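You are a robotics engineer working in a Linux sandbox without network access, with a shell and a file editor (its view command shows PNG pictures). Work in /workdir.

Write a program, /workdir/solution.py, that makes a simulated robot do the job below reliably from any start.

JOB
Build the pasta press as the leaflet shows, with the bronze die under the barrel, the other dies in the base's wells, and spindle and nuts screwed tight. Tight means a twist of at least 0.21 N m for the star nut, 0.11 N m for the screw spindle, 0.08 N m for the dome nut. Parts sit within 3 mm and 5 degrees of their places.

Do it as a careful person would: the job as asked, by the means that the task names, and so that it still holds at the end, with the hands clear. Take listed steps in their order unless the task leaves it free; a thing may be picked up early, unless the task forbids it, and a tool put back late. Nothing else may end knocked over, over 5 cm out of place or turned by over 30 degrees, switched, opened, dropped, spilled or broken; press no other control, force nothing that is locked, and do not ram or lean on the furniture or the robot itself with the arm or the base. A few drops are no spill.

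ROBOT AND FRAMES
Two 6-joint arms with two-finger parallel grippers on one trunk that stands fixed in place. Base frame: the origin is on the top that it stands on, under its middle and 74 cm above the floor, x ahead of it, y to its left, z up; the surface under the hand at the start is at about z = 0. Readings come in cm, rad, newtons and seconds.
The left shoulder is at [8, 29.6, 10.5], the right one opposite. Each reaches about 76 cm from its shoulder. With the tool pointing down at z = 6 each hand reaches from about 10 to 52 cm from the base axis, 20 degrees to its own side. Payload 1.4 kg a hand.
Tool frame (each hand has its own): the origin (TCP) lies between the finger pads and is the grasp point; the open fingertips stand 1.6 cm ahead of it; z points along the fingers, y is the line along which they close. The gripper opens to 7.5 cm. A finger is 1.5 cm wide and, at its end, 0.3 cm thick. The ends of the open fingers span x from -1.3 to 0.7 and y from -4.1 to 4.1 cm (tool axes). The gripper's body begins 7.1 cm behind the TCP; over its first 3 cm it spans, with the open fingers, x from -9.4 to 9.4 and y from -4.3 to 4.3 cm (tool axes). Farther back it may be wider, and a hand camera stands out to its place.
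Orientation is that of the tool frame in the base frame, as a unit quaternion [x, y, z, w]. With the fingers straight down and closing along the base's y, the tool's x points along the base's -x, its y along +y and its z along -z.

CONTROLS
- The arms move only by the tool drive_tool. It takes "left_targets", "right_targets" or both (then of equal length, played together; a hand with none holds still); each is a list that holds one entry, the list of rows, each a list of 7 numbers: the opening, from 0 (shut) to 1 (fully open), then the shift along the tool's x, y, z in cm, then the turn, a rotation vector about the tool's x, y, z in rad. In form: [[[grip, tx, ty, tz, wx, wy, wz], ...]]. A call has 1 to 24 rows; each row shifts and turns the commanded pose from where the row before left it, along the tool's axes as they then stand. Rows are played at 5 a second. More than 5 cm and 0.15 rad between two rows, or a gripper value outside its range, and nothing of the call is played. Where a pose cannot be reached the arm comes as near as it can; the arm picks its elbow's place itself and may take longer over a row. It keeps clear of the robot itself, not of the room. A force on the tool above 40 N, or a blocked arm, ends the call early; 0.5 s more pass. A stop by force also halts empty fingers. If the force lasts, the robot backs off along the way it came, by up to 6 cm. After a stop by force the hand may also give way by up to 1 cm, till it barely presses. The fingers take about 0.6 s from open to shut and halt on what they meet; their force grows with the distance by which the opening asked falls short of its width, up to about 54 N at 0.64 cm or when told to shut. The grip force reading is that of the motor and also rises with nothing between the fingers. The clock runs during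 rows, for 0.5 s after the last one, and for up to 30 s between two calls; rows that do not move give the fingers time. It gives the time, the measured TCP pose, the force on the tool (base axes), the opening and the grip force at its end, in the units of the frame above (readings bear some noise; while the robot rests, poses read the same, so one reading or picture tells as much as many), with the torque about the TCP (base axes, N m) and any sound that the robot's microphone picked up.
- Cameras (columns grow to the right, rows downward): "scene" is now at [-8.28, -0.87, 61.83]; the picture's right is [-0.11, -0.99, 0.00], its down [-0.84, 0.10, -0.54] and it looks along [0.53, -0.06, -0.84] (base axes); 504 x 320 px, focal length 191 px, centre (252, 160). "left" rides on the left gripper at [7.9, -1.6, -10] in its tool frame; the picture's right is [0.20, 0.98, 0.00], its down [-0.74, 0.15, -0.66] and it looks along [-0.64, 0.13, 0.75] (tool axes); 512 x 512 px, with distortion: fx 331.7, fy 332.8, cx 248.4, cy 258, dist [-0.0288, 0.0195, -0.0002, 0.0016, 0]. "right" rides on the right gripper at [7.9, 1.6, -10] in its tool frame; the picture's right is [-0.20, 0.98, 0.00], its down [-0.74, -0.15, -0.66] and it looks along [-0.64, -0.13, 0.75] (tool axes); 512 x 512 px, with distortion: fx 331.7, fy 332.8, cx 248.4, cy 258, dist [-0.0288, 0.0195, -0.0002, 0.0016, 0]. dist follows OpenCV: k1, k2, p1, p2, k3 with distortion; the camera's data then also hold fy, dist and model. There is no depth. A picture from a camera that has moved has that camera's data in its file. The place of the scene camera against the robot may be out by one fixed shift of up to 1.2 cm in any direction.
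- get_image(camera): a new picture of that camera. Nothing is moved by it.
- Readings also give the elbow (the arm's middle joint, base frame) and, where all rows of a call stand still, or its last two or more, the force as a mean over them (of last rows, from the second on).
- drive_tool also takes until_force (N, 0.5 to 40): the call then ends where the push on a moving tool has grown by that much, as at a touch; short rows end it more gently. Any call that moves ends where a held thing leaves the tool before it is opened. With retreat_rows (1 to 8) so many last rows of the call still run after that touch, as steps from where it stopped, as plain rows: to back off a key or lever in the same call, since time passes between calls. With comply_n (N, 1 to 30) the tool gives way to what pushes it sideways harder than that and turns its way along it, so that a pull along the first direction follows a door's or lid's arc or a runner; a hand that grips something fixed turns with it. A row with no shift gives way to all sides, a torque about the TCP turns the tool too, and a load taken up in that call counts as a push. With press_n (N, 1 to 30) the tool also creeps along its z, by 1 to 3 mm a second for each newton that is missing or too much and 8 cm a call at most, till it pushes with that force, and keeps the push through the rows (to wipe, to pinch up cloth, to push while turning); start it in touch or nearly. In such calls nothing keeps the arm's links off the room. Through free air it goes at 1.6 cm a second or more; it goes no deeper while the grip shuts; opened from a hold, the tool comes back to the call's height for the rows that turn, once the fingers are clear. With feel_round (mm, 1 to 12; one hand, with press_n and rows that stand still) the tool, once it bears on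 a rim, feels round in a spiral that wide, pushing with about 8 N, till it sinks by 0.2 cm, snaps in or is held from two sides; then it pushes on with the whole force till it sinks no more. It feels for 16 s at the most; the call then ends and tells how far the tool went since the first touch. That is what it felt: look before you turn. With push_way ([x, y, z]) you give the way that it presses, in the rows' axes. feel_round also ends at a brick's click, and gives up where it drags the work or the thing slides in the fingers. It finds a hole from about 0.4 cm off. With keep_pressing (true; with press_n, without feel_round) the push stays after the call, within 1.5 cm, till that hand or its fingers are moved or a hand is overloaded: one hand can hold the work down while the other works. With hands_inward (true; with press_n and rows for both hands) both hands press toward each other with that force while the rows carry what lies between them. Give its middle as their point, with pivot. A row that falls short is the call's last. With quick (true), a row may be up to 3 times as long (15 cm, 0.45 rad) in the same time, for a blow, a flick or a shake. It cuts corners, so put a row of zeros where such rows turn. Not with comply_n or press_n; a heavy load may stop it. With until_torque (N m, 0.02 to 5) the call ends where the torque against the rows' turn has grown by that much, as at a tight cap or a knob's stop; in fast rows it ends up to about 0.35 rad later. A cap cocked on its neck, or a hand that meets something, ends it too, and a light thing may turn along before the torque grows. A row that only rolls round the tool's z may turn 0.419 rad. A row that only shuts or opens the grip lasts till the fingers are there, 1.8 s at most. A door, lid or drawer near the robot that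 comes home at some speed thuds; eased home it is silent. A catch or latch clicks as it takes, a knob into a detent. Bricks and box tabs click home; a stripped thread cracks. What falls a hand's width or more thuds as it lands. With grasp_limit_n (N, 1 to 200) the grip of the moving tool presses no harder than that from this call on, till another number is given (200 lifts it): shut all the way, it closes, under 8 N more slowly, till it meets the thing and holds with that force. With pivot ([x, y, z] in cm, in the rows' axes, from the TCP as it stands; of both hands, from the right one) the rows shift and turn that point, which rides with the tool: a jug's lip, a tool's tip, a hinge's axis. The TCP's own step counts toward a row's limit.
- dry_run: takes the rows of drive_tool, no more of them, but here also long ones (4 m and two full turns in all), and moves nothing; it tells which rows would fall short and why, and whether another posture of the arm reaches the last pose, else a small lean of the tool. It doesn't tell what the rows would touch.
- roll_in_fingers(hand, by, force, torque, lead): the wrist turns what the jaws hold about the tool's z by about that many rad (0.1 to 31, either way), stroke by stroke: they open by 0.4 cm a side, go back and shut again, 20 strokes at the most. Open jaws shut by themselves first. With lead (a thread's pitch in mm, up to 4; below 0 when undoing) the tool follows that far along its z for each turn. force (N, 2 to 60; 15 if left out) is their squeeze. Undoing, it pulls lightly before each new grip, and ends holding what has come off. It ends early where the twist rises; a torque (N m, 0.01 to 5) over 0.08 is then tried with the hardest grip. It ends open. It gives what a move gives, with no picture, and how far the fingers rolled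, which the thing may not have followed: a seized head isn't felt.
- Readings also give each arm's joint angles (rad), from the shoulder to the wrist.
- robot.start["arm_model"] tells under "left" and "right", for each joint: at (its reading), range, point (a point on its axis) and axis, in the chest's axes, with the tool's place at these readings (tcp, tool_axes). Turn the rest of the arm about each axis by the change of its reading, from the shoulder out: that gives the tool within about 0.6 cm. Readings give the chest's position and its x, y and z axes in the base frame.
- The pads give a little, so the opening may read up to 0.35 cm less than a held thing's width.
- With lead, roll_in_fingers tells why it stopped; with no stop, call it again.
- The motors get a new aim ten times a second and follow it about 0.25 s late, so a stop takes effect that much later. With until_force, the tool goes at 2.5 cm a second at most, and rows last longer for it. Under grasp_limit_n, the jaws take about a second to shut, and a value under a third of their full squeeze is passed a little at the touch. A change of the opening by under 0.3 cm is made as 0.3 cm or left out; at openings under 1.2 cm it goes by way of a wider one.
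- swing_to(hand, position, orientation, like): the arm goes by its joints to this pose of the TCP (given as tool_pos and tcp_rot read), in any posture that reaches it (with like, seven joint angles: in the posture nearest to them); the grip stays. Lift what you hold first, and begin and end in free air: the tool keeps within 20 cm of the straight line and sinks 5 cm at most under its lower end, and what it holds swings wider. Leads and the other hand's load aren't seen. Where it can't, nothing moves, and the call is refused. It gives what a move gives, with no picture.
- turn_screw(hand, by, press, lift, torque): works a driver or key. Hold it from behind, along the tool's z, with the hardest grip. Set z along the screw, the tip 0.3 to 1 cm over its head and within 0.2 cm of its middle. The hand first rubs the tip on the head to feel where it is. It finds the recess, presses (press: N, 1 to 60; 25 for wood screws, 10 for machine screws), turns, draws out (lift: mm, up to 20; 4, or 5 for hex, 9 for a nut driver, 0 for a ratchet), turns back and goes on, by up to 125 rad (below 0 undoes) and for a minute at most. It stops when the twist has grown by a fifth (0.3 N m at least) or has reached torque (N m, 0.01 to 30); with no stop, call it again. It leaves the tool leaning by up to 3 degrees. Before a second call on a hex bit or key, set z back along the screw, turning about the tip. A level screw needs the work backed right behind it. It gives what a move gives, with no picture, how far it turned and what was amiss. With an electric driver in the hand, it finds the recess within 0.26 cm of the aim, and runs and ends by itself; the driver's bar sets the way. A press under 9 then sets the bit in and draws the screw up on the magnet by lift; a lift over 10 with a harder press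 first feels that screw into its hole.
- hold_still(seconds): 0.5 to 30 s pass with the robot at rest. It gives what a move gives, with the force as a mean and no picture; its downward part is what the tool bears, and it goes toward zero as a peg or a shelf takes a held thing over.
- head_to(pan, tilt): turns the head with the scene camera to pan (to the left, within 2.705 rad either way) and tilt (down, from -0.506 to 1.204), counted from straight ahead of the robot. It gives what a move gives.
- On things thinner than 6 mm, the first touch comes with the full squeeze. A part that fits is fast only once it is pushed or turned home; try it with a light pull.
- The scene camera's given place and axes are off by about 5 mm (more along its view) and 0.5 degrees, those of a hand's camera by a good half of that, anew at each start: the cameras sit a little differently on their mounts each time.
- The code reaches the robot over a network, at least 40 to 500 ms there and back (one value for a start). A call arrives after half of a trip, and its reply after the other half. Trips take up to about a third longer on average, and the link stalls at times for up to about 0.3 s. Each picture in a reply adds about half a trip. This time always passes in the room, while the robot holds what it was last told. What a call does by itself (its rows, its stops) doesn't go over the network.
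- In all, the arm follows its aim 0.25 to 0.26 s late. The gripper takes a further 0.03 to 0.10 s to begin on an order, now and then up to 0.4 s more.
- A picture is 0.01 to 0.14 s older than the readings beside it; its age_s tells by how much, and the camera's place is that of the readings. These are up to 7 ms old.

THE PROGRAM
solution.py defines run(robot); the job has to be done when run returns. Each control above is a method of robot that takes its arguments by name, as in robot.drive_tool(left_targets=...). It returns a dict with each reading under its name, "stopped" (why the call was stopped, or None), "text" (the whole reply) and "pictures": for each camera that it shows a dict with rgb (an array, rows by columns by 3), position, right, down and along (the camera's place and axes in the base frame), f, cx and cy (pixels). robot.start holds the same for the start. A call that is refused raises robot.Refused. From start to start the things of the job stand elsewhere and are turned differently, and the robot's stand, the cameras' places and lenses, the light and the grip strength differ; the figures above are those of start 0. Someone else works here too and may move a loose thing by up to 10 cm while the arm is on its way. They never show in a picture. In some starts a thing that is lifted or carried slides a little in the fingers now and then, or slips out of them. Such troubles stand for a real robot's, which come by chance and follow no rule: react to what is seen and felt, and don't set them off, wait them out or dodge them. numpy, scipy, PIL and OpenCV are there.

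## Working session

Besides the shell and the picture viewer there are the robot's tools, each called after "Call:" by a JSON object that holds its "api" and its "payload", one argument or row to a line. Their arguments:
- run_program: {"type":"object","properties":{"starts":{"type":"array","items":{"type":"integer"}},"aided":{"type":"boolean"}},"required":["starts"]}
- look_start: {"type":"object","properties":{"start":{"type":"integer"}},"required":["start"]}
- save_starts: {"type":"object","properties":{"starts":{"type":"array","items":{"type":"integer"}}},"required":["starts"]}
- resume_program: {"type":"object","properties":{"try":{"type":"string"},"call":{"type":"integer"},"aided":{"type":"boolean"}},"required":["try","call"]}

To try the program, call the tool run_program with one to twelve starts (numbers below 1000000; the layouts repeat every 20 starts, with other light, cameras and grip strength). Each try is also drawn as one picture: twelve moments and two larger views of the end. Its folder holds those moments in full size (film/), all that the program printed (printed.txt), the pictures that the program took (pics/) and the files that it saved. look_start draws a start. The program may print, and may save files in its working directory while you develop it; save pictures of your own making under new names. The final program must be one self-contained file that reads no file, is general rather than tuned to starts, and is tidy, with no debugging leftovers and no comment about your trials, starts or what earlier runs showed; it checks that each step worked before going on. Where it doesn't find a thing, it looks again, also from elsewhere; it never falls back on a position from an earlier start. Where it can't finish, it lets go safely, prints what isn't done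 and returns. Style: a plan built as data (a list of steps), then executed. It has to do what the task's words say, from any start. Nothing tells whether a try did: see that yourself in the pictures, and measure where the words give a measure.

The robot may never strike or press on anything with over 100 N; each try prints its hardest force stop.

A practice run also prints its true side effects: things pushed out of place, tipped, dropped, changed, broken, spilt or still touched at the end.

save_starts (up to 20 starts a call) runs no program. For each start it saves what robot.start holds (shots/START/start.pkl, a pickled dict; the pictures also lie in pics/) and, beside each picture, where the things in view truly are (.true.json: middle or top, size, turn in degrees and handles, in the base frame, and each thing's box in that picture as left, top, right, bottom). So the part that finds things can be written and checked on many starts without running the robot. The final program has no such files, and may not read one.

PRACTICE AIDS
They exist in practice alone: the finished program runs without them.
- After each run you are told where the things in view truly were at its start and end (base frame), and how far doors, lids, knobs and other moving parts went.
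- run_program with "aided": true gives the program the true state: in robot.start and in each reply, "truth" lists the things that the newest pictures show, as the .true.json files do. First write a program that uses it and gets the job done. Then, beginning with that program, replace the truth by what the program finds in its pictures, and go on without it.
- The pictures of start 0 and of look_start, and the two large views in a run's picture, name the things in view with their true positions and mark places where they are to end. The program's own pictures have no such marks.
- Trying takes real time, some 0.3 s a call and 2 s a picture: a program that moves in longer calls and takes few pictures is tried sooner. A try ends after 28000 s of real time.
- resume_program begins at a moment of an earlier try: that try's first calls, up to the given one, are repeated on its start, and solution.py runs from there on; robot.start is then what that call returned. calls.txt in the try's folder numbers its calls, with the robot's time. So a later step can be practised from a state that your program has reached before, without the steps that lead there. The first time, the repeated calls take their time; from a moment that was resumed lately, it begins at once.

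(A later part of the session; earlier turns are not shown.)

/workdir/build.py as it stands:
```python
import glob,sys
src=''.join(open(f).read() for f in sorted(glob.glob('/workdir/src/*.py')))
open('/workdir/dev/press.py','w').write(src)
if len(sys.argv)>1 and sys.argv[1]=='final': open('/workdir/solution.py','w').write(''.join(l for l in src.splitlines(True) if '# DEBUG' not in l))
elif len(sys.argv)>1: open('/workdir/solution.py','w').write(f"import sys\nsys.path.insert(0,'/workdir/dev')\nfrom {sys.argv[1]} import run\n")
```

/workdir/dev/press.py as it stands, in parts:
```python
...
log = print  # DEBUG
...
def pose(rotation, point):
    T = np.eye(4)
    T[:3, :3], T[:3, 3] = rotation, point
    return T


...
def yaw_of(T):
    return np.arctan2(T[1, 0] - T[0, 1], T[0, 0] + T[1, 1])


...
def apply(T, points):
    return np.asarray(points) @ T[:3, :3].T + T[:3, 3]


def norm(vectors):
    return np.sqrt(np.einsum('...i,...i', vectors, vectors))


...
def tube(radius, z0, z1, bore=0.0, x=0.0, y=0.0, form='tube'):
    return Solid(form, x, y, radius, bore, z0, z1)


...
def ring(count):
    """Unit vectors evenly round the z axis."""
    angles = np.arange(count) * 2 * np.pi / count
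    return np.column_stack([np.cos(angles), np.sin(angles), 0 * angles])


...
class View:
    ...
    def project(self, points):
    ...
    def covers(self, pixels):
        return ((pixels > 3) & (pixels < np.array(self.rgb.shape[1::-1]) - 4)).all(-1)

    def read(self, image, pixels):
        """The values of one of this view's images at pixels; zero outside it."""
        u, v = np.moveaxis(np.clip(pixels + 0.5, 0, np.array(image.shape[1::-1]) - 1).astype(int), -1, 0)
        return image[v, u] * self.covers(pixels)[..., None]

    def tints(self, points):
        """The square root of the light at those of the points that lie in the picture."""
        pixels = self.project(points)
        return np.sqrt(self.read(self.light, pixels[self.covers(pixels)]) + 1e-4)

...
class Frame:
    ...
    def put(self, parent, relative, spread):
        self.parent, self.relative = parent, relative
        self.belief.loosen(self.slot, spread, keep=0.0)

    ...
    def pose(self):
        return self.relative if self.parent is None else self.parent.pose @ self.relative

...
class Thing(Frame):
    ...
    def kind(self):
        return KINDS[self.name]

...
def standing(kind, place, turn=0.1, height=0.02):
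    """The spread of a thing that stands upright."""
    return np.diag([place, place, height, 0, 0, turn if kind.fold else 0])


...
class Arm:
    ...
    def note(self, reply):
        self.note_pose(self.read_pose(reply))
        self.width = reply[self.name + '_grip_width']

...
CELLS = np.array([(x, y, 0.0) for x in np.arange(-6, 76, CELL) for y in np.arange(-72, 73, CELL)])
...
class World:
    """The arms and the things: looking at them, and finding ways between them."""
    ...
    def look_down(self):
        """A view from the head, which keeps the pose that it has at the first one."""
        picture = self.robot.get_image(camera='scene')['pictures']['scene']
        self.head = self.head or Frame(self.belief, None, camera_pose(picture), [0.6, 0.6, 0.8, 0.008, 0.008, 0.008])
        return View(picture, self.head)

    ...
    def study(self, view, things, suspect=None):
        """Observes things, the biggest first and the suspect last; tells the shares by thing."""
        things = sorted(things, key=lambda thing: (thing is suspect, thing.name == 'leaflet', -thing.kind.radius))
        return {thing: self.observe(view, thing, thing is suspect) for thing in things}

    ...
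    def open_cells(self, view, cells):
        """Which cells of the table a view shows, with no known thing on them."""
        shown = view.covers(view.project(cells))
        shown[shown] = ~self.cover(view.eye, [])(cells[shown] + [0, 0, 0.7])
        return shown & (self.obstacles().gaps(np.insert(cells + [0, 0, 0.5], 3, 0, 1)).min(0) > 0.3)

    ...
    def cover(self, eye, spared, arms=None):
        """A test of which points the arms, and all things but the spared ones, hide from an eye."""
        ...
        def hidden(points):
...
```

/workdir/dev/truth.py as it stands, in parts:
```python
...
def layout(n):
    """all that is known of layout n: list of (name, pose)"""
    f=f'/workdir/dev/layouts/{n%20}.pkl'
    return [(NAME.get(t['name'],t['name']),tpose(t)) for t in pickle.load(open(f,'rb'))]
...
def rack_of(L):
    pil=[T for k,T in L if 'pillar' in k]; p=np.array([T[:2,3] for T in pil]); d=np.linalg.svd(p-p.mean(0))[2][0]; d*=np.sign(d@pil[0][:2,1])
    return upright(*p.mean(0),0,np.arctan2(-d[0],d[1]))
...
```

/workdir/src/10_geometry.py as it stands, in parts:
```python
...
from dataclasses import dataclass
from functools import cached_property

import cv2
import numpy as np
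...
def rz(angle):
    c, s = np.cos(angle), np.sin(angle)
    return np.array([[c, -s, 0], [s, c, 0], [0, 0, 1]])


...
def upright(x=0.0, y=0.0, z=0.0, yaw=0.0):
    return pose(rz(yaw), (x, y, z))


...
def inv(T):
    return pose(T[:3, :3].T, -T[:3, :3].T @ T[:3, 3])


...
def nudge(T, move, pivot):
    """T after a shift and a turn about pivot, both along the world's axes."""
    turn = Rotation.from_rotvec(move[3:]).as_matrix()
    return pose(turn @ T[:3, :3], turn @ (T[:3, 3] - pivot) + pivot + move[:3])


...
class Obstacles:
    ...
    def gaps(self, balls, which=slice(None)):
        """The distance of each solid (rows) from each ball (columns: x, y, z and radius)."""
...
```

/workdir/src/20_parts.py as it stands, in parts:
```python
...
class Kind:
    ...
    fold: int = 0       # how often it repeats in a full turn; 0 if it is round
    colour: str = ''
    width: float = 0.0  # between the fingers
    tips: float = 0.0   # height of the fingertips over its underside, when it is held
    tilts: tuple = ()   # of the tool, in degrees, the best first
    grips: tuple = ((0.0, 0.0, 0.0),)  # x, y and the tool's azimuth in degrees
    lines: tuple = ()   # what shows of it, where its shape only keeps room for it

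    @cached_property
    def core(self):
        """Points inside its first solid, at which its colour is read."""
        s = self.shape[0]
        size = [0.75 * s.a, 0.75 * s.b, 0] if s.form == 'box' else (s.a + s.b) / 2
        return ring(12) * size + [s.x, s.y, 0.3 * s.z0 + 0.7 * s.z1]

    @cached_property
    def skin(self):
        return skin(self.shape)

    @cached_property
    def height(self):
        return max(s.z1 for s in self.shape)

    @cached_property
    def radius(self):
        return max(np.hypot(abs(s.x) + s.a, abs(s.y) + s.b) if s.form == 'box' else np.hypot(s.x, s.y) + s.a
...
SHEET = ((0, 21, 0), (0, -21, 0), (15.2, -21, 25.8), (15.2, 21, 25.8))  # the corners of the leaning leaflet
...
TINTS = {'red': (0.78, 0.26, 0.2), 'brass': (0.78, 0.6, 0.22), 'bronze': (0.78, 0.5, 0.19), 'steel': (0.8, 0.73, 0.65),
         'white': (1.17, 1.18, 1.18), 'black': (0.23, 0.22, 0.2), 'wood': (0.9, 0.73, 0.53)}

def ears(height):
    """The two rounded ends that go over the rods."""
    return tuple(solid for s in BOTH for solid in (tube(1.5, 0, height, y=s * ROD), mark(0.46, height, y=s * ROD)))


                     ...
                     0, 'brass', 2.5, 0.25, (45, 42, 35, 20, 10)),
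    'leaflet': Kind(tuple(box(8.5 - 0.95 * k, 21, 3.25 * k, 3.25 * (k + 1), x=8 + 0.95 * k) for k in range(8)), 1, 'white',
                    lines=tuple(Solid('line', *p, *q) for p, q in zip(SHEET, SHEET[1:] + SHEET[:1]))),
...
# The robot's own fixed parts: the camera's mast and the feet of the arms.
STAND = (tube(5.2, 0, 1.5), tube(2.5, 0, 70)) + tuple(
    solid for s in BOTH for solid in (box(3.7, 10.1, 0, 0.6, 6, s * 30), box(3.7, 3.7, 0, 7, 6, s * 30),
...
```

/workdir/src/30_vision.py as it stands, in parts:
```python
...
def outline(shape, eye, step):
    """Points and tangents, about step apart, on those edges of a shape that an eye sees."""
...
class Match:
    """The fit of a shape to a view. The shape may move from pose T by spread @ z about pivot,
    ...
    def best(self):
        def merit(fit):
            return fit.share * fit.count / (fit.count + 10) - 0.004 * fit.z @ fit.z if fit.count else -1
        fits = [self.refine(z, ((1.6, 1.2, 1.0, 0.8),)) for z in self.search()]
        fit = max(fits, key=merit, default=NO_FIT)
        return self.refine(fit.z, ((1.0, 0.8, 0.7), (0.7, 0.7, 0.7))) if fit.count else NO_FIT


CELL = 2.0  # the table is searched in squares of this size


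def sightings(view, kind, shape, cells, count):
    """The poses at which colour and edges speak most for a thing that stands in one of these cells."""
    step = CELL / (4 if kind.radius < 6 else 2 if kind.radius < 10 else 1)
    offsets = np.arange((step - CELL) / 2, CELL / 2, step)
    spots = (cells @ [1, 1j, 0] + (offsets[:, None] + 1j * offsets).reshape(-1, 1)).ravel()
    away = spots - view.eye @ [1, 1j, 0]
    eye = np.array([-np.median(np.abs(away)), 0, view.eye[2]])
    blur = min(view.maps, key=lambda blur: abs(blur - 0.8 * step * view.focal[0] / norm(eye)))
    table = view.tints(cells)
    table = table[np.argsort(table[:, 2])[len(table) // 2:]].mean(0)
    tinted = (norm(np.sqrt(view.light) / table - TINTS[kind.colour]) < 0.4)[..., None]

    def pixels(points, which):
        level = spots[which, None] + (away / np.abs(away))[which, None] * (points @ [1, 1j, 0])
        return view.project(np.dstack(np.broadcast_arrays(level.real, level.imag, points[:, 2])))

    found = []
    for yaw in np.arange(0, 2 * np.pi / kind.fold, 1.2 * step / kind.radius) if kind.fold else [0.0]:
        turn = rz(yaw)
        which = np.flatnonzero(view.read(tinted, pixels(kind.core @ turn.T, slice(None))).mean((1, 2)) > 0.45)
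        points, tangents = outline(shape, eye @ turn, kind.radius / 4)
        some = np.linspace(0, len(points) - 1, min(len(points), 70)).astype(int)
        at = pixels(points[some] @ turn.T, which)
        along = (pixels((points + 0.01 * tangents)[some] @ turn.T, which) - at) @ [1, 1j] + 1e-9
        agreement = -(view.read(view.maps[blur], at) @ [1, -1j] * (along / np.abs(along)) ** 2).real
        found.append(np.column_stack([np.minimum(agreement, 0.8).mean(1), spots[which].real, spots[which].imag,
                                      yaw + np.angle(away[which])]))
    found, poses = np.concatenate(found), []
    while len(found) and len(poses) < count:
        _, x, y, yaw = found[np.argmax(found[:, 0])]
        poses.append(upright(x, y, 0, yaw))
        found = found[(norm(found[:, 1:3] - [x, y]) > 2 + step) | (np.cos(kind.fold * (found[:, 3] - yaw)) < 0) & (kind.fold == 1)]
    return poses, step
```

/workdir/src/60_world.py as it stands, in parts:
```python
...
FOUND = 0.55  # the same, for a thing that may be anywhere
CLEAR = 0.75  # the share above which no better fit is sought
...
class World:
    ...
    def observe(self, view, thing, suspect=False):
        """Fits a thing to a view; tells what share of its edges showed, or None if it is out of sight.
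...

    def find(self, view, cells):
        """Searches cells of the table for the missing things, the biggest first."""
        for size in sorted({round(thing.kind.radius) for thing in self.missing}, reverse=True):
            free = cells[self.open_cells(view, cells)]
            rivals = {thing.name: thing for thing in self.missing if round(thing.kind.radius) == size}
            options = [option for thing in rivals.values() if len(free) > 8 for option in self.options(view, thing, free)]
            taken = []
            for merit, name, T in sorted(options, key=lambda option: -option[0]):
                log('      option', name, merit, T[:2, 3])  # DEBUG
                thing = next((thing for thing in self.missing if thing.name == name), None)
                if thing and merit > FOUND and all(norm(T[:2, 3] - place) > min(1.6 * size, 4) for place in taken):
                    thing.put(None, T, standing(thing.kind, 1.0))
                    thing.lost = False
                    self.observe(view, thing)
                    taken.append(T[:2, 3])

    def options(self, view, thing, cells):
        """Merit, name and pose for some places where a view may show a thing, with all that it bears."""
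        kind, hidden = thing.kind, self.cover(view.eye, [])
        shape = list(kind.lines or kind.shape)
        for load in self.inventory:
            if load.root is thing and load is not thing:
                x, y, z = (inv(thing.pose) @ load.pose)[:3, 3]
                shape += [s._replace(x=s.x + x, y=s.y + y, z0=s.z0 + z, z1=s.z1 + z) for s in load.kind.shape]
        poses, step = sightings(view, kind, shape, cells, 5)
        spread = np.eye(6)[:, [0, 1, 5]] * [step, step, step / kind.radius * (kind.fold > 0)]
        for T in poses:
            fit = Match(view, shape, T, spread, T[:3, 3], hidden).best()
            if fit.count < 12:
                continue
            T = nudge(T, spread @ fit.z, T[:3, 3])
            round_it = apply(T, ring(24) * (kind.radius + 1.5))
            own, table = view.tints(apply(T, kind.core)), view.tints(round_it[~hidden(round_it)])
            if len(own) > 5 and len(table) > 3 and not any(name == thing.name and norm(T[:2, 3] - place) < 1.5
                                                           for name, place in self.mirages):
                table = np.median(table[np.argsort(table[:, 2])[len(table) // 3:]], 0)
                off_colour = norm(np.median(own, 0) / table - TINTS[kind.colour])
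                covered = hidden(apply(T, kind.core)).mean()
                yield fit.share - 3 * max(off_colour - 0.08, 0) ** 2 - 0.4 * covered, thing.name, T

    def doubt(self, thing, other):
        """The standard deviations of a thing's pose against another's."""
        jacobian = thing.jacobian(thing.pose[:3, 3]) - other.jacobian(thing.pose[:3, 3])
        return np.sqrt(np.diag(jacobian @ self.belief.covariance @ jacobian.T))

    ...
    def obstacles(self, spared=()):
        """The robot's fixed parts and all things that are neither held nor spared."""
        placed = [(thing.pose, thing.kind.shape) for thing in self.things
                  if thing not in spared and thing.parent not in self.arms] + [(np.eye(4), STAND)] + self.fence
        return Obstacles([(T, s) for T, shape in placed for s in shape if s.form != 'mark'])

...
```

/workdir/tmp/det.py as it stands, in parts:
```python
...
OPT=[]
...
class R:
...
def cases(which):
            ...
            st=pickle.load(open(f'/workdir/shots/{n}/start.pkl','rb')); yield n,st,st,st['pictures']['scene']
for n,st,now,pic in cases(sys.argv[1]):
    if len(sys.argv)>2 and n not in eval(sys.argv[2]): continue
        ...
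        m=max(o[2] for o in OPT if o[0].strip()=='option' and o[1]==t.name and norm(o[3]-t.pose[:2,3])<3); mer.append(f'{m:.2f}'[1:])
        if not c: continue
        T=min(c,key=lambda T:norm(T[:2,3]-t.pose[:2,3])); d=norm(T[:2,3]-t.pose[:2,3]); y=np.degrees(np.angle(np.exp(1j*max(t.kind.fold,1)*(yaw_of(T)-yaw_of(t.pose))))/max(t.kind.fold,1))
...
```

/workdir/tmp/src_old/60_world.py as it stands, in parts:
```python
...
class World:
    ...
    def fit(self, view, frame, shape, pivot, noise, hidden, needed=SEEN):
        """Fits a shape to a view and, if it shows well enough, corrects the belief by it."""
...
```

View /workdir/tmp/w/det100.png

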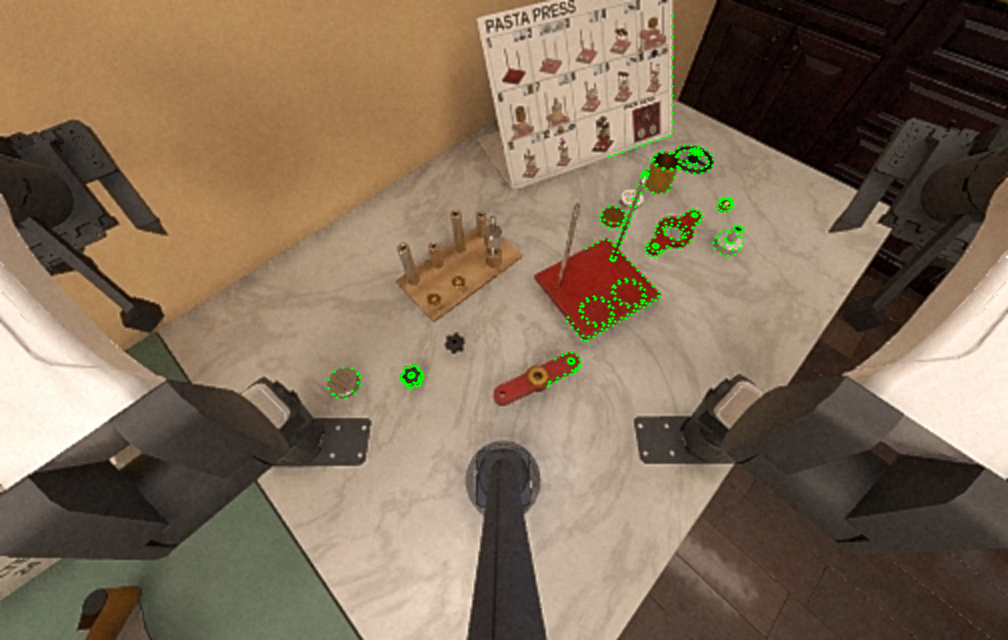

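```bash
cd /workdir && python3 - <<'E'
import re
p='src/20_parts.py'; s=open(p).read()
s=s.replace("STAND = (tube(5.2, 0, 1.5), tube(2.5, 0, 70)) + tuple(","STAND = (tube(5.2, 0, 1.5), tube(4, 0, 10, x=-1.5), tube(5, 10, 28, x=-7)) + tuple(")
open(p,'w').write(s)
E
python3 build.py && (python3 tmp/det.py p > tmp/o1.txt & python3 tmp/det.py s "range(10)" > tmp/o2.txt; wait; cat tmp/o1.txt tmp/o2.txt)
```

```text
100 22s .93 .80 .69 .90 .61 .97 .81 .95 .83 .79 .77 .95 ['MISSING rack', 'MISSING white die']
101 21s .64 .81 .84 .93 .81 .83 .88 .97 .98 .79 .72 .89 ['WRONG leaflet 8.3 -0 at [ 45.9  -11.52]', 'MISSING rack', 'MISSING piston']
102 20s .87 .95 .95 .82 .92 .89 .95 .00 .82 .90 ['MISSING leaflet', 'MISSING rack', 'MISSING piston', 'MISSING star nut']
103 18s .91 .90 .94 .86 .95 .76 .00 .00 .81 .90 ['MISSING leaflet', 'MISSING rack', 'MISSING piston', 'MISSING star nut', 'WRONG dome nut 62.4 -31 at [37.95 37.89]']
104 23s .87 .83 .90 .85 .98 .94 .98 .99 .79 .76 .94 ['MISSING leaflet', 'MISSING rack', 'MISSING piston']
105 14s .62 .80 .83 .86 .86 .90 .88 .90 .97 .99 .77 .74 .89 ['MISSING rack', 'WRONG star nut 15.4 0 at [20.61 50.78]']
106 23s .88 .87 .93 .84 .95 .86 .83 .00 .96 .82 .62 .88 ['MISSING leaflet', 'MISSING rack', 'WRONG star nut 24.5 8 at [48.81 63.13]', 'WRONG dome nut 78.1 -59 at [41.58 42.77]']
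107 18s .71 .90 .87 .94 .87 .94 .93 .96 .99 .60 .70 .88 ['MISSING rack', 'WRONG steel die 2.3 -71 at [37.22 59.21]', 'WRONG bronze die 37.5 -39 at [39.   49.42]', 'MISSING star nut']
0 20s .90 .79 .64 .85 .81 .92 .87 .77 .76 .85 ['MISSING rack', 'MISSING wheel', 'MISSING barrel', 'MISSING white die']
1 20s .78 .81 .90 .95 .79 .87 .88 .57 .98 .72 .91 ['MISSING leaflet', 'MISSING piston', 'WRONG steel die 79.2 43 at [ 60.24 -22.39]', 'MISSING star nut']
2 19s .75 .85 .86 .87 .90 .83 .87 .99 .00 .94 ['MISSING leaflet', 'MISSING rack', 'MISSING star nut', 'MISSING star nut']
3 18s .55 .88 .94 .92 .87 .92 .95 .81 .00 .95 .75 .95 ['MISSING rack', 'MISSING star nut']
4 19s .59 .77 .71 .85 .79 .96 .86 .86 .62 .98 .92 ['MISSING rack', 'WRONG steel die 14.7 -37 at [34.02 36.47]', 'MISSING star nut', 'MISSING star nut']
5 15s .82 .87 .81 .83 .92 .87 .88 .97 .98 .76 .86 ['MISSING leaflet', 'MISSING rack', 'WRONG star nut 16.4 -0 at [20.41 51.73]', 'MISSING star nut']
6 13s .67 .84 .84 .93 .82 .96 .89 .92 .97 .61 .90 ['MISSING rack', 'MISSING steel die', 'MISSING star nut', 'WRONG dome nut 78.8 -61 at [39.86 43.74]']
7 19s .56 .84 .91 .81 .82 .93 .88 .93 .85 ['MISSING rack', 'MISSING steel die', 'MISSING bronze die', 'MISSING star nut', 'MISSING star nut']
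8 20s .91 .84 .98 .85 .97 .93 .94 .98 .99 .89 .78 ['MISSING leaflet', 'MISSING rack', 'MISSING star nut']
9 17s .75 .77 .84 .76 .92 .86 .85 .63 .93 .63 .82 ['MISSING rack', 'MISSING crosshead', 'WRONG steel die 12.8 -61 at [30.48 43.26]', 'MISSING star nut']Traceback (most recent call last):
  File "/workdir/tmp/det.py", line 28, in <module>
    m=max(o[2] for o in OPT if o[0].strip()=='option' and o[1]==t.name and norm(o[3]-t.pose[:2,3])<3); mer.append(f'{m:.2f}'[1:])
ValueError: max() iterable argument is empty
```

```bash
cd /workdir && python3 tmp/det.py p "[101,102]" v | grep -v "crosshead\|die plate\|wheel\|barrel\|dome\|star" ; python3 - <<'E'
import cv2,numpy as np
cv2.imwrite('/workdir/tmp/m0.png',np.vstack([cv2.imread(f'/workdir/tmp/w/det{n}.png')[:520] for n in (101,102)]))
E
```

```text
101 15s .64 .81 .84 .93 .81 .83 .88 .97 .98 .79 .72 .89 ['WRONG leaflet 8.3 -0 at [ 45.9  -11.52]', 'MISSING rack', 'MISSING piston']
          option leaflet 0.64 [ 47.14 -12.08]
          option leaflet 0.64 [ 47.14 -12.11]
          option leaflet 0.63 [ 47.13 -12.04]
          option leaflet 0.48 [ 46.25 -12.5 ]
          option leaflet -0.32 [ 45.67 -11.72]
          option base 0.81 [34.75  9.99]
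          option base 0.80 [34.73  9.98]
          option base 0.63 [34.65 10.  ]
          option base 0.63 [34.62 10.  ]
          option rack 0.18 [67.07 60.68]
          option rack -0.17 [36.08 -5.81]
          option rack -0.26 [ 35.21 -12.4 ]
          option rack -0.42 [63.81 67.07]
          option rack -0.60 [67.94 74.57]
          option base -0.63 [28.96  2.63]
          option bronze die 0.98 [34.74 -4.52]
          option steel die 0.97 [32.05 51.23]
          option white die 0.88 [ 35.1  -12.72]
          option bronze die 0.68 [35.72 40.59]
          option piston 0.56 [ 33.82 -12.22]
          option steel die 0.54 [35.72 40.59]
          option piston 0.47 [50.97 24.46]
          option piston 0.39 [45.78 42.54]
          option white die 0.35 [46.7 40.9]
          option piston 0.32 [ -3.27 -12.1 ]
          option white die 0.30 [ -4.29 -12.75]
          option bronze die 0.30 [36.84 35.73]
          option steel die 0.27 [38.04 30.59]
          option white die 0.26 [36.35 65.22]
          option piston 0.06 [19.41 54.35]
          option steel die -0.27 [ 28.35 -25.41]
          option bronze die -0.40 [42.6  24.99]
          option leaflet 0.55 [ 61.51 -18.98]
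          option leaflet 0.42 [30.51 34.77]
          option leaflet 0.41 [48.78 -5.08]
          option leaflet -0.09 [ 48.19 -19.18]
          option leaflet -0.11 [ 48.18 -19.2 ]
          option base 0.87 [30.76  8.11]
          option base 0.63 [30.62  8.12]
          option base 0.59 [30.47  8.09]
          option rack 0.43 [48.42 21.17]
          option base 0.42 [28.59  2.17]
          option base 0.41 [28.51 12.13]
          option rack 0.31 [ 63.06 -30.54]
          option rack 0.29 [31.82 -3.36]
          option rack 0.09 [63.25 66.1 ]
          option rack -0.45 [58.43  4.4 ]
          option bronze die 1.00 [38.32 -5.35]
          option steel die 0.95 [39.85 43.26]
          option white die 0.89 [ 37.11 -13.07]
          option piston 0.68 [ 36.65 -12.88]
          option bronze die 0.67 [40.47 36.41]
          option white die 0.59 [55.59  0.17]
          option piston 0.50 [56.43  0.28]
          option white die 0.44 [51.57 33.8 ]
          option piston 0.43 [49.89 34.83]
          option bronze die 0.33 [40.27 30.45]
          option white die 0.32 [ 55.   -18.64]
          option steel die 0.20 [40.06 25.47]
          option piston 0.15 [ 55.51 -18.77]
          option bronze die 0.07 [39.69 19.6 ]
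          option white die -0.14 [54.14 -4.27]
          option steel die -0.61 [ 37.06 -13.06]
          option steel die -0.79 [ 24.9  -23.69]
          option piston -1.32 [67.79 -4.48]
```

View /workdir/tmp/m0.png

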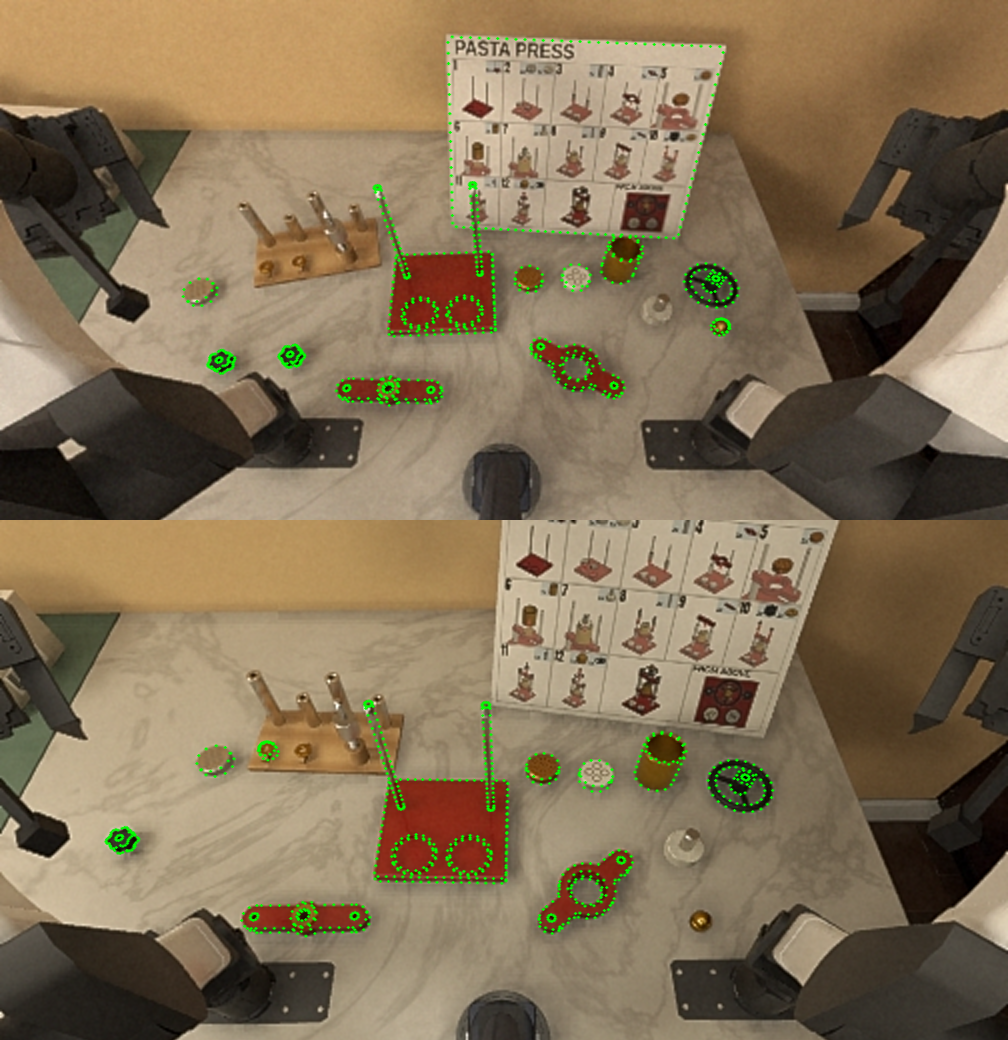

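```bash
cd /workdir && python3 - <<'E'
p='src/30_vision.py'; s=open(p).read()
s=s.replace("outline(shape, eye @ turn, kind.radius / 4)","outline(shape, eye @ turn, kind.radius / 20)")
open(p,'w').write(s)
p='src/60_world.py'; s=open(p).read()
s=s.replace("""                yield fit.share - 3""","""                log('        parts', thing.name, fit.share, fit.count, off_colour, covered, T[:2, 3], yaw_of(T), np.median(own, 0) / table)  # DEBUG
                yield fit.share - 3""")
open(p,'w').write(s)
p='tmp/det.py'; s=open(p).read()
s=s.replace("m=max(o[2] for o in OPT if o[0].strip()=='option' and o[1]==t.name and norm(o[3]-t.pose[:2,3])<3)","m=max([o[2] for o in OPT if o[0].strip()=='option' and o[1]==t.name and norm(o[3]-t.pose[:2,3])<3],default=0)")
s=s.replace("if not c: continue","if not c or t.name=='leaflet': continue")
open(p,'w').write(s)
E
python3 build.py; python3 tmp/det.py p "[102,103,104,106]" v | grep "^1\|parts \(leaflet\|rack\|piston\)"
```

```text
102 26s .55 .75 .95 .93 .83 .92 .92 .87 .00 .84 ['MISSING rack', 'MISSING steel die', 'MISSING star nut', 'MISSING star nut']
            parts leaflet 0.94 69 0.67 0.00 [ 48.18 -19.2 ] -0.16 [0.8  0.79 0.78]
            parts leaflet 0.64 68 0.71 0.33 [22.14 34.91] -2.54 [0.78 0.76 0.75]
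            parts leaflet 0.65 71 0.23 0.08 [29.64 36.84] -2.70 [1.04 1.06 1.04]
            parts leaflet 0.68 73 0.30 0.00 [57.96  1.98] -1.59 [0.97 1.   1.04]
            parts leaflet 0.44 78 0.30 0.00 [34.35 37.39] -2.95 [0.98 1.   1.03]
            parts rack 0.57 310 0.97 0.00 [51.81 -8.12] 3.01 [1.17 1.22 1.32]
            parts rack 0.32 369 0.68 0.00 [ 27.87 -10.97] -1.72 [1.06 1.08 1.09]
            parts rack 0.34 347 0.60 0.00 [36.91 -7.22] 3.10 [1.04 1.03 1.03]
            parts rack 0.30 395 0.59 0.00 [ 18.92 -11.89] -1.55 [1.02 1.02 1.03]
            parts rack 0.34 336 0.45 0.00 [46.88  3.43] -1.63 [0.94 0.94 0.93]
            parts piston 0.92 39 0.04 0.00 [ 24.55 -23.68] -0.61 [1.18 1.2  1.21]
            parts piston 0.53 35 0.30 0.00 [49.55 34.66] 0.54 [0.95 1.01 1.07]
            parts piston 0.63 35 0.89 0.00 [67.7  -4.52] -0.08 [0.77 0.67 0.58]
            parts piston 0.53 33 0.32 0.00 [ 71.99 -21.62] -0.26 [1.   0.99 0.99]
            parts piston 0.49 33 0.43 0.00 [70.84 -2.79] -0.01 [0.93 0.93 0.92]
103 25s .78 .89 .91 .90 .94 .85 .94 .71 .63 .98 .00 .81 .70 ['WRONG piston 30.6 21 at [37.07 -5.12]', 'WRONG white die 19.4 -20 at [44.75 11.1 ]', 'MISSING star nut']
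            parts leaflet 0.82 89 0.19 0.00 [ 46.85 -24.38] 0.18 [1.04 1.06 1.1 ]
            parts leaflet 0.72 90 0.35 0.00 [54.95 17.85] -3.13 [0.89 0.97 1.22]
            parts leaflet 0.84 86 0.43 0.00 [ 46.71 -25.59] 0.23 [0.91 0.93 0.94]
            parts leaflet 0.64 92 0.43 0.00 [54.96 15.38] -3.12 [0.91 0.95 0.93]
            parts leaflet 0.65 92 0.40 0.00 [ 51.98 -16.56] -2.19 [0.95 0.94 0.96]
            parts rack 0.54 328 0.04 0.00 [37.16 34.4 ] -2.93 [0.88 0.7  0.55]
            parts rack 0.89 331 0.05 0.00 [43.66 35.76] 0.21 [0.86 0.7  0.53]
            parts rack 0.38 162 0.56 0.25 [62.5  68.74] -2.28 [0.41 0.47 0.42]
            parts rack 0.36 247 0.26 0.00 [52.45 42.74] -0.95 [0.85 0.82 0.77]
            parts rack 0.30 288 0.41 0.00 [ -5.86 -28.79] -3.12 [0.91 0.9  0.9 ]
            parts piston 0.77 37 0.21 0.00 [36.95 -5.12] -0.12 [1.29 1.31 1.3 ]
            parts piston 0.46 24 0.26 0.17 [-5.14 36.71] 1.48 [1.03 1.03 1.03]
            parts piston 0.50 40 0.22 0.00 [ -5.06 -11.86] -1.27 [1.05 1.04 1.06]
            parts piston 0.62 32 0.49 0.25 [40.64 21.04] 0.40 [0.91 0.9  0.87]
            parts piston 0.38 19 0.60 0.25 [44.74 44.08] 0.69 [0.89 0.84 0.78]
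104 24s .89 .87 .83 .91 .84 .99 .94 .98 .00 .77 .74 .93 ['MISSING leaflet', 'MISSING piston']
            parts leaflet 1.00 82 0.78 0.00 [49.31 -9.37] 0.08 [0.78 0.71 0.7 ]
            parts leaflet 0.48 50 0.51 0.33 [11.76 29.8 ] -2.60 [1.31 1.29 1.66]
            parts leaflet 1.00 82 0.82 0.00 [49.31 -9.41] 0.08 [0.76 0.7  0.66]
            parts leaflet 0.56 83 0.28 0.08 [21.99 15.26] -3.02 [1.02 1.02 1.  ]
            parts leaflet 0.57 59 0.29 0.33 [20.8  21.76] -3.00 [1.   1.01 1.02]
            parts rack 0.64 283 0.52 0.00 [ 66.58 -16.94] 3.06 [1.   0.98 0.98]
            parts rack 0.89 309 0.09 0.00 [43.64 36.42] 0.63 [0.86 0.67 0.48]
            parts rack 0.45 311 0.08 0.00 [39.91 30.35] -2.93 [0.85 0.68 0.5 ]
            parts rack 0.46 329 0.77 0.00 [ 51.86 -24.26] 3.07 [1.11 1.13 1.15]
            parts rack 0.42 250 0.11 0.00 [46.93 35.48] -0.95 [0.92 0.81 0.61]
            parts piston 0.70 33 0.04 0.00 [ 38.22 -12.45] -0.25 [1.17 1.16 1.14]
            parts piston 0.58 33 0.33 0.00 [52.87  0.1 ] 0.01 [1.   0.98 0.98]
            parts piston 0.54 33 0.30 0.00 [ -4.14 -10.44] -1.13 [1.   1.   1.01]
            parts piston 0.37 33 0.24 0.00 [ 56.75 -16.48] -0.24 [1.02 1.05 1.04]
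            parts piston 0.45 33 0.05 0.00 [51.12  2.86] 0.05 [1.18 1.21 1.22]
106 17s .88 .87 .86 .93 .84 .95 .86 .84 .00 .96 .82 .61 .76 ['MISSING leaflet', 'WRONG star nut 24.5 8 at [48.83 63.18]', 'WRONG dome nut 57.9 -23 at [70.35  5.04]']
            parts leaflet 0.85 82 0.71 0.00 [ 47.75 -12.75] -0.02 [0.81 0.76 0.73]
            parts leaflet 0.88 82 0.52 0.00 [ 48.91 -12.62] -0.05 [0.9  0.86 0.87]
            parts leaflet 0.59 53 0.40 0.25 [24.46 26.41] -2.98 [0.95 0.95 0.94]
            parts leaflet 0.56 43 0.71 0.33 [21.05 30.47] -2.83 [0.76 0.78 0.77]
            parts leaflet 0.66 53 0.42 0.08 [26.88 25.91] -3.12 [0.94 0.93 0.93]
            parts rack 0.88 312 0.04 0.00 [47.43 34.2 ] 0.03 [0.92 0.77 0.53]
            parts rack 0.53 314 0.03 0.00 [40.54 30.93] -3.03 [0.92 0.75 0.53]
            parts rack 0.52 300 0.21 0.00 [45.95  3.7 ] 1.65 [0.78 0.7  0.7 ]
            parts rack 0.88 312 0.04 0.00 [47.43 34.2 ] 0.03 [0.92 0.77 0.53]
            parts rack 0.50 330 0.49 0.00 [ 48.42 -27.35] 3.01 [0.96 0.95 0.96]
            parts piston 0.88 35 0.16 0.00 [ 25.94 -16.38] -0.44 [1.09 1.09 1.07]
            parts piston 0.71 30 0.10 0.25 [50.57  7.03] 0.12 [1.18 1.22 1.27]
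            parts piston 0.53 38 0.25 0.00 [ -4.67 -12.97] -1.28 [1.03 1.04 1.03]
            parts piston 0.66 33 0.03 0.00 [ 40.43 -12.71] -0.26 [1.19 1.2  1.19]
            parts piston 0.60 20 0.43 0.25 [52.01 36.17] 0.53 [0.93 0.93 0.92]
```

```bash
cd /workdir && python3 - <<'E'
p='src/20_parts.py'; s=open(p).read()
old=s[s.index("    @cached_property\n    def core"):s.index("    @cached_property\n    def skin")]
new='''    @cached_property
    def core(self):
        """Points at which its colour is read."""
        if self.lines:
            return np.concatenate([np.linspace(a, b, 8)[1:-1] for a, b in np.linspace(SHEET[:2], SHEET[:1:-1], 7)[1:-1]])
        s = self.shape[0]
        size = [0.75 * s.a, 0.75 * s.b, 0] if s.form == 'box' else (s.a + s.b) / 2 if s.b else 0.7 * s.a
        return ring(12) * size + [s.x, s.y, 0.3 * s.z0 + 0.7 * s.z1]

'''
s=s.replace(old,new)
open(p,'w').write(s)
E
python3 build.py
cat > tmp/tint.py <<'E'
import sys; sys.argv=['x','']
exec(open('/workdir/tmp/det.py').read().split("for n,st,now,pic in cases")[0])
from collections import defaultdict
S=defaultdict(list)
for n,st,now,pic in cases('ps'):
    w=World(R(st,pic))
    for a in w.arms: a.note(now)
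    v=w.look_down(); L=layout(n)+[('rack',rack_of(layout(n)))]
    for k,T in L:
        t=next((t for t in w.missing if t.name==k),None)
        if t: t.put(None,T,standing(t.kind,0.1,0.02)); t.lost=False
    sh=w.study(v,w.things); hidden=w.cover(v.eye,[])
    cells=CELLS[w.open_cells(v,CELLS)]; tb=v.tints(cells); tb=tb[np.argsort(tb[:,2])[len(tb)//2:]].mean(0)
    for t in w.inventory[1:14]:
        if t.lost or not sh[t] and t.kind.radius>2: continue
        core=apply(t.pose,t.kind.core); h=w.cover(v.eye,[t])(core)
        if h.mean()>.2 or not v.covers(v.project(core)).all(): continue
        r=apply(t.pose,ring(24)*(t.kind.radius+1.5)); table=v.tints(r[~hidden(r)]); table=np.median(table[np.argsort(table[:,2])[len(table)//3:]],0)
        own=np.median(v.tints(core),0); S[t.name].append([*(own/table),*(own/tb),*(table/tb),sh[t] or 0])
for k,a in S.items():
    a=np.array(a); print(f'{k:11s}',len(a),'local',np.median(a[:,:3],0),f'{np.percentile(norm(a[:,:3]-np.median(a[:,:3],0)),[80,100])}','global',np.median(a[:,3:6],0),np.percentile(norm(a[:,3:6]-np.median(a[:,3:6],0)),[80,100]),'ring',np.percentile(norm(a[:,6:9]-1),[80,100]),'share',np.percentile(a[:,9],[0,10,50]))
E
python3 tmp/tint.py
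```

```text
base        30 local [0.8  0.23 0.16] [0.04 0.09] global [0.73 0.21 0.14] [0.04 0.07] ring [0.22 0.28] share [0.75 0.78 0.84]
die plate   30 local [0.73 0.23 0.17] [0.05 0.13] global [0.68 0.21 0.16] [0.07 0.14] ring [0.17 0.22] share [0.67 0.77 0.86]
crosshead   28 local [0.77 0.26 0.19] [0.07 0.09] global [0.73 0.25 0.18] [0.09 0.17] ring [0.19 0.24] share [0.75 0.84 0.92]
wheel       28 local [0.3  0.29 0.28] [0.09 0.17] global [0.21 0.2  0.18] [0.07 0.25] ring [0.57 0.66] share [0.76 0.8  0.84]
barrel      28 local [0.71 0.55 0.17] [0.11 0.2 ] global [0.51 0.4  0.12] [0.08 0.15] ring [0.48 0.57] share [0.84 0.89 0.94]
piston      29 local [1.14 1.16 1.16] [0.13 0.25] global [0.96 0.97 0.95] [0.12 0.24] ring [0.38 0.48] share [0.83 0.85 0.89]
star nut    24 local [0.27 0.26 0.26] [0.04 0.12] global [0.26 0.25 0.25] [0.07 0.17] ring [0.22 0.38] share [0.53 0.73 0.77]
rack        23 local [0.84 0.68 0.49] [0.08 0.14] global [0.78 0.62 0.43] [0.11 0.18] ring [0.22 0.3 ] share [0.79 0.83 0.88]
dome nut    7 local [0.69 0.56 0.27] [0.17 0.28] global [0.55 0.41 0.2 ] [0.09 0.19] ring [0.46 0.53] share [0.93 0.94 0.95]
white die   4 local [1.25 1.26 1.25] [0.05 0.06] global [1.05 1.05 1.03] [0.13 0.15] ring [0.34 0.37] share [0.84 0.85 0.89]
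bronze die  4 local [0.8  0.51 0.2 ] [0.05 0.05] global [0.63 0.4  0.16] [0.04 0.08] ring [0.39 0.43] share [0.97 0.98 0.99]
steel die   1 local [0.89 0.79 0.65] [0. 0.] global [0.84 0.74 0.61] [0. 0.] ring [0.11 0.11] share [0.92 0.92 0.92]
```

```bash
cd /workdir && python3 - <<'E'
p='src/30_vision.py'; s=open(p).read()
s=s[:s.index("CELL = 2.0")]+'''CELL = 2.0  # the table is searched in squares of this size


def table_round(view, cells, reach):
    """Those cells that have bare table round them, and its tint there."""
    tints = view.tints(cells)
    ratio = tints / tints[np.argsort(tints[:, 2])[len(tints) // 2:]].mean(0)
    bare = (ratio.min(1) > 0.5) & (np.ptp(ratio, axis=1) < 0.15)
    weights = np.exp(-cdist(cells, cells, 'sqeuclidean') / reach ** 2)
    keep = weights @ bare > 0.25 * weights.sum(1)
    weights = weights[keep] * bare
    return cells[keep], weights @ tints / weights.sum(1)[:, None]


def sightings(view, kind, shape, cells, step):
    """Where colour and edges speak for a thing on these cells, the best first: each pose, and a cost for its colour."""
    cells, table = table_round(view, cells, min(kind.radius, 10) + 3)
    offsets = np.arange((step - CELL) / 2, CELL / 2, step)
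    spots = (cells @ [1, 1j, 0] + (offsets[:, None] + 1j * offsets).reshape(-1, 1)).ravel()
    if not len(spots):
        return
    table, away = np.tile(table, (len(offsets) ** 2, 1)), spots - view.eye @ [1, 1j, 0]
    eye = np.array([-np.median(np.abs(away)), 0, view.eye[2]])
    blur = min(view.maps, key=lambda blur: abs(blur - 0.8 * step * view.focal[0] / norm(eye)))

    def pixels(points, which):
        level = spots[which, None] + (away / np.abs(away))[which, None] * (points @ [1, 1j, 0])
        return view.project(np.dstack(np.broadcast_arrays(level.real, level.imag, points[:, 2])))

    found = []
    half_turn = 1.1 if kind.lines else np.pi / max(kind.fold, 1)  # the leaflet faces its reader
    for yaw in np.arange(-half_turn, half_turn, 1.2 * step / kind.radius) if kind.fold else [0.0]:
        turn = rz(yaw)
        tint = np.sqrt(np.median(view.read(view.light, pixels(kind.core @ turn.T, slice(None))), 1)) / table
        cost = 3 * np.maximum(norm(tint - TINTS[kind.colour]) - 0.1, 0) ** 2
        which = np.flatnonzero(cost < 0.3)
        points, tangents = outline(shape, eye @ turn, kind.radius / 20)
        some = np.linspace(0, len(points) - 1, min(len(points), 90)).astype(int)
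        at = pixels(points[some] @ turn.T, which)
        along = (pixels((points + 0.01 * tangents)[some] @ turn.T, which) - at) @ [1, 1j] + 1e-9
        agreement = -(view.read(view.maps[blur], at) @ [1, -1j] * (along / np.abs(along)) ** 2).real
        found.append(np.column_stack([np.minimum(agreement, 0.8).mean(1) - cost[which], cost[which],
                                      spots[which].real, spots[which].imag, yaw + np.angle(away[which]), tint[which]]))
    found = np.concatenate(found)
    while len(found):
        score, cost, x, y, yaw, *tint = found[np.argmax(found[:, 0])]
        log('        sight', kind.colour, score, cost, x, y, yaw, np.array(tint))  # DEBUG
        yield upright(x, y, 0, yaw), cost
        found = found[(norm(found[:, 2:4] - [x, y]) > 2 + step) | (np.cos(kind.fold * (found[:, 4] - yaw)) < 0) & (kind.fold == 1)]
'''
open(p,'w').write(s)
p='src/60_world.py'; s=open(p).read()
a=s.index("    def find(self"); b=s.index("    def doubt(self")
s=s[:a]+'''    def find(self, view, cells):
        """Searches cells of the table for the missing things: the biggest first, the doubtful last."""
        for size in sorted({round(thing.kind.radius) for thing in self.missing}, reverse=True):
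            for least in (CLEAR, FOUND):
                free = cells[self.open_cells(view, cells)]
                rivals = {thing.name: thing for thing in self.missing if round(thing.kind.radius) == size}
                options = [option for thing in rivals.values() if len(free) > 8 for option in self.options(view, thing, free)]
                for merit, name, T in sorted(options, key=lambda option: -option[0]):
                    log('      option', name, merit, T[:2, 3], yaw_of(T))  # DEBUG
                    thing = next((thing for thing in self.missing if thing.name == name), None)
                    if thing and merit > least and self.obstacles().gaps(np.array([[*T[:2, 3], 0.5, 0.5]])).min() > 0:
                        thing.put(None, T, standing(thing.kind, 1.0))
                        thing.lost = False
                        self.observe(view, thing)

    def options(self, view, thing, cells):
        """Merit, name and pose for some places where a view may show a thing, with all that it bears."""
        kind, hidden = thing.kind, self.cover(view.eye, [])
        shape = list(kind.lines or kind.shape)
        for load in self.inventory:
            if load.root is thing and load is not thing:
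                x, y, z = (inv(thing.pose) @ load.pose)[:3, 3]
                shape += [s._replace(x=s.x + x, y=s.y + y, z0=s.z0 + z, z1=s.z1 + z) for s in load.kind.shape]
        step = CELL / (4 if kind.radius < 6 else 2 if kind.radius < 10 else 1)
        spread = np.eye(6)[:, [0, 1, 5]] * [step, step, step / kind.radius * (kind.fold > 0)]
        for T, cost in islice(sightings(view, kind, shape, cells, step), 5):
            fit = Match(view, shape, T, spread, T[:3, 3], hidden).best()
            if fit.count >= 12 and not any(name == thing.name and norm(T[:2, 3] - place) < 1.5 for name, place in self.mirages):
                T = nudge(T, spread @ fit.z, T[:3, 3])
                yield fit.share - cost - 0.4 * hidden(apply(T, kind.core)).mean(), thing.name, T

'''+s[b:]
open(p,'w').write(s)
p='src/10_geometry.py'; s=open(p).read()
s=s.replace("from functools import cached_property\n","from functools import cached_property\nfrom itertools import islice\n")
open(p,'w').write(s)
p='src/20_parts.py'; s=open(p).read()
a=s.index("TINTS = "); b=s.index("\n\n\ndef ears")
s=s[:a]+"""TINTS = {'red': (0.77, 0.24, 0.17), 'brass': (0.7, 0.55, 0.22), 'bronze': (0.78, 0.5, 0.19), 'steel': (0.83, 0.75, 0.65),
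         'white': (1.17, 1.18, 1.18), 'black': (0.27, 0.26, 0.26), 'wood': (0.84, 0.68, 0.49), 'paper': (1.0, 1.0, 1.0)}"""+s[b:]
s=s.replace("for k in range(8)), 1, 'white',","for k in range(8)), 1, 'paper',")
open(p,'w').write(s)
E
python3 build.py && (python3 tmp/det.py p "range(200)" v > tmp/o1.txt & python3 tmp/det.py s "range(10)" v > tmp/o2.txt; wait; cat tmp/o1.txt tmp/o2.txt | grep -v "^   ")
```

```text
100 36s .96 .87 .78 .71 .90 .74 .97 .90 .98 .84 .80 .79 .95 ['MISSING white die']
101 33s .78 .80 .81 .85 .93 .83 .83 .83 .88 .99 .98 .83 .71 .88 []
102 29s .94 .81 .82 .94 .95 .83 .90 .93 .87 .96 .00 .78 .94 ['MISSING star nut']
103 27s .86 .88 .91 .90 .95 .85 .94 .88 .85 .98 .00 .82 .96 ['MISSING star nut']
104 34s .97 .87 .81 .90 .85 .98 .94 .94 .98 .95 .79 .75 .95 ['MISSING rack']
105 35s .00 .85 .80 .83 .86 .86 .90 .87 .90 .00 .99 .83 .75 .95 ['WRONG star nut 15.4 2 at [20.56 50.8 ]']
106 33s .87 .86 .87 .87 .92 .86 .95 .65 .88 .00 .00 .84 .65 .66 ['WRONG piston 15.5 45 at [ 40.64 -13.48]', 'WRONG white die 14.0 64 at [ 26.84 -16.79]', 'WRONG star nut 24.3 -3 at [48.85 62.46]']
107 26s .77 .88 .90 .88 .94 .87 .95 .93 .97 .97 .91 .76 .96 ['MISSING star nut']
108 25s .78 .85 .83 .78 .92 .78 .94 .71 .99 .00 .96 .65 .95 ['WRONG piston 15.9 28 at [24.56 -9.12]', 'WRONG white die 18.2 13 at [  8.66 -14.27]', 'WRONG star nut 80.5 -26 at [ 26.58 -32.53]', 'MISSING star nut']
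109 32s .95 .88 .84 .97 .92 .87 .89 .78 .96 .98 .99 .63 .94 ['WRONG piston 12.6 12 at [23.85 -7.99]', 'WRONG white die 10.3 50 at [ 17.01 -17.12]', 'WRONG star nut 75.6 -25 at [ 31.29 -26.74]', 'MISSING star nut']
0 35s .93 .86 .78 .66 .84 .64 .80 .55 .93 .93 .77 .77 .59 ['MISSING wheel', 'WRONG barrel 18.2 80 at [ 42.33 -30.66]', 'WRONG white die 98.4 -36 at [ 0.44 54.73]']
1 22s .83 .82 .82 .91 .96 .78 .89 .84 .87 .98 .80 .95 ['MISSING steel die', 'MISSING star nut']
2 27s .84 .82 .76 .86 .85 .87 .93 .82 .88 .99 .00 .97 ['MISSING star nut', 'MISSING star nut']
3 36s .71 .87 .88 .95 .92 .87 .92 .95 .86 .00 .96 .75 .95 ['MISSING star nut']
4 26s .98 .76 .77 .72 .84 .84 .97 .87 .86 .66 .98 ['WRONG steel die 77.1 46 at [ 21.04 -26.14]', 'MISSING star nut', 'MISSING star nut', 'MISSING dome nut']
5 29s .77 .81 .86 .82 .84 .92 .87 .89 .98 .98 .75 .72 .94 ['MISSING rack', 'WRONG star nut 16.2 1 at [20.22 51.55]', 'WRONG star nut 69.6 -25 at [ 34.96 -32.81]']
6 25s .96 .87 .84 .84 .93 .83 .97 .90 .90 .97 .68 .92 ['MISSING steel die', 'MISSING star nut']
7 23s .75 .82 .83 .90 .85 .81 .92 .88 .92 .85 .76 .93 ['MISSING steel die', 'WRONG star nut 77.0 -25 at [ 34.31 -29.83]', 'MISSING star nut']
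8 26s .81 .84 .90 .85 .98 .85 .95 .92 .94 .99 .99 .89 .57 .97 ['WRONG star nut 76.7 28 at [ 12.2  -30.93]']
9 26s .91 .74 .77 .84 .73 .76 .92 .86 .86 .93 .62 .81 ['MISSING steel die', 'MISSING star nut']
```

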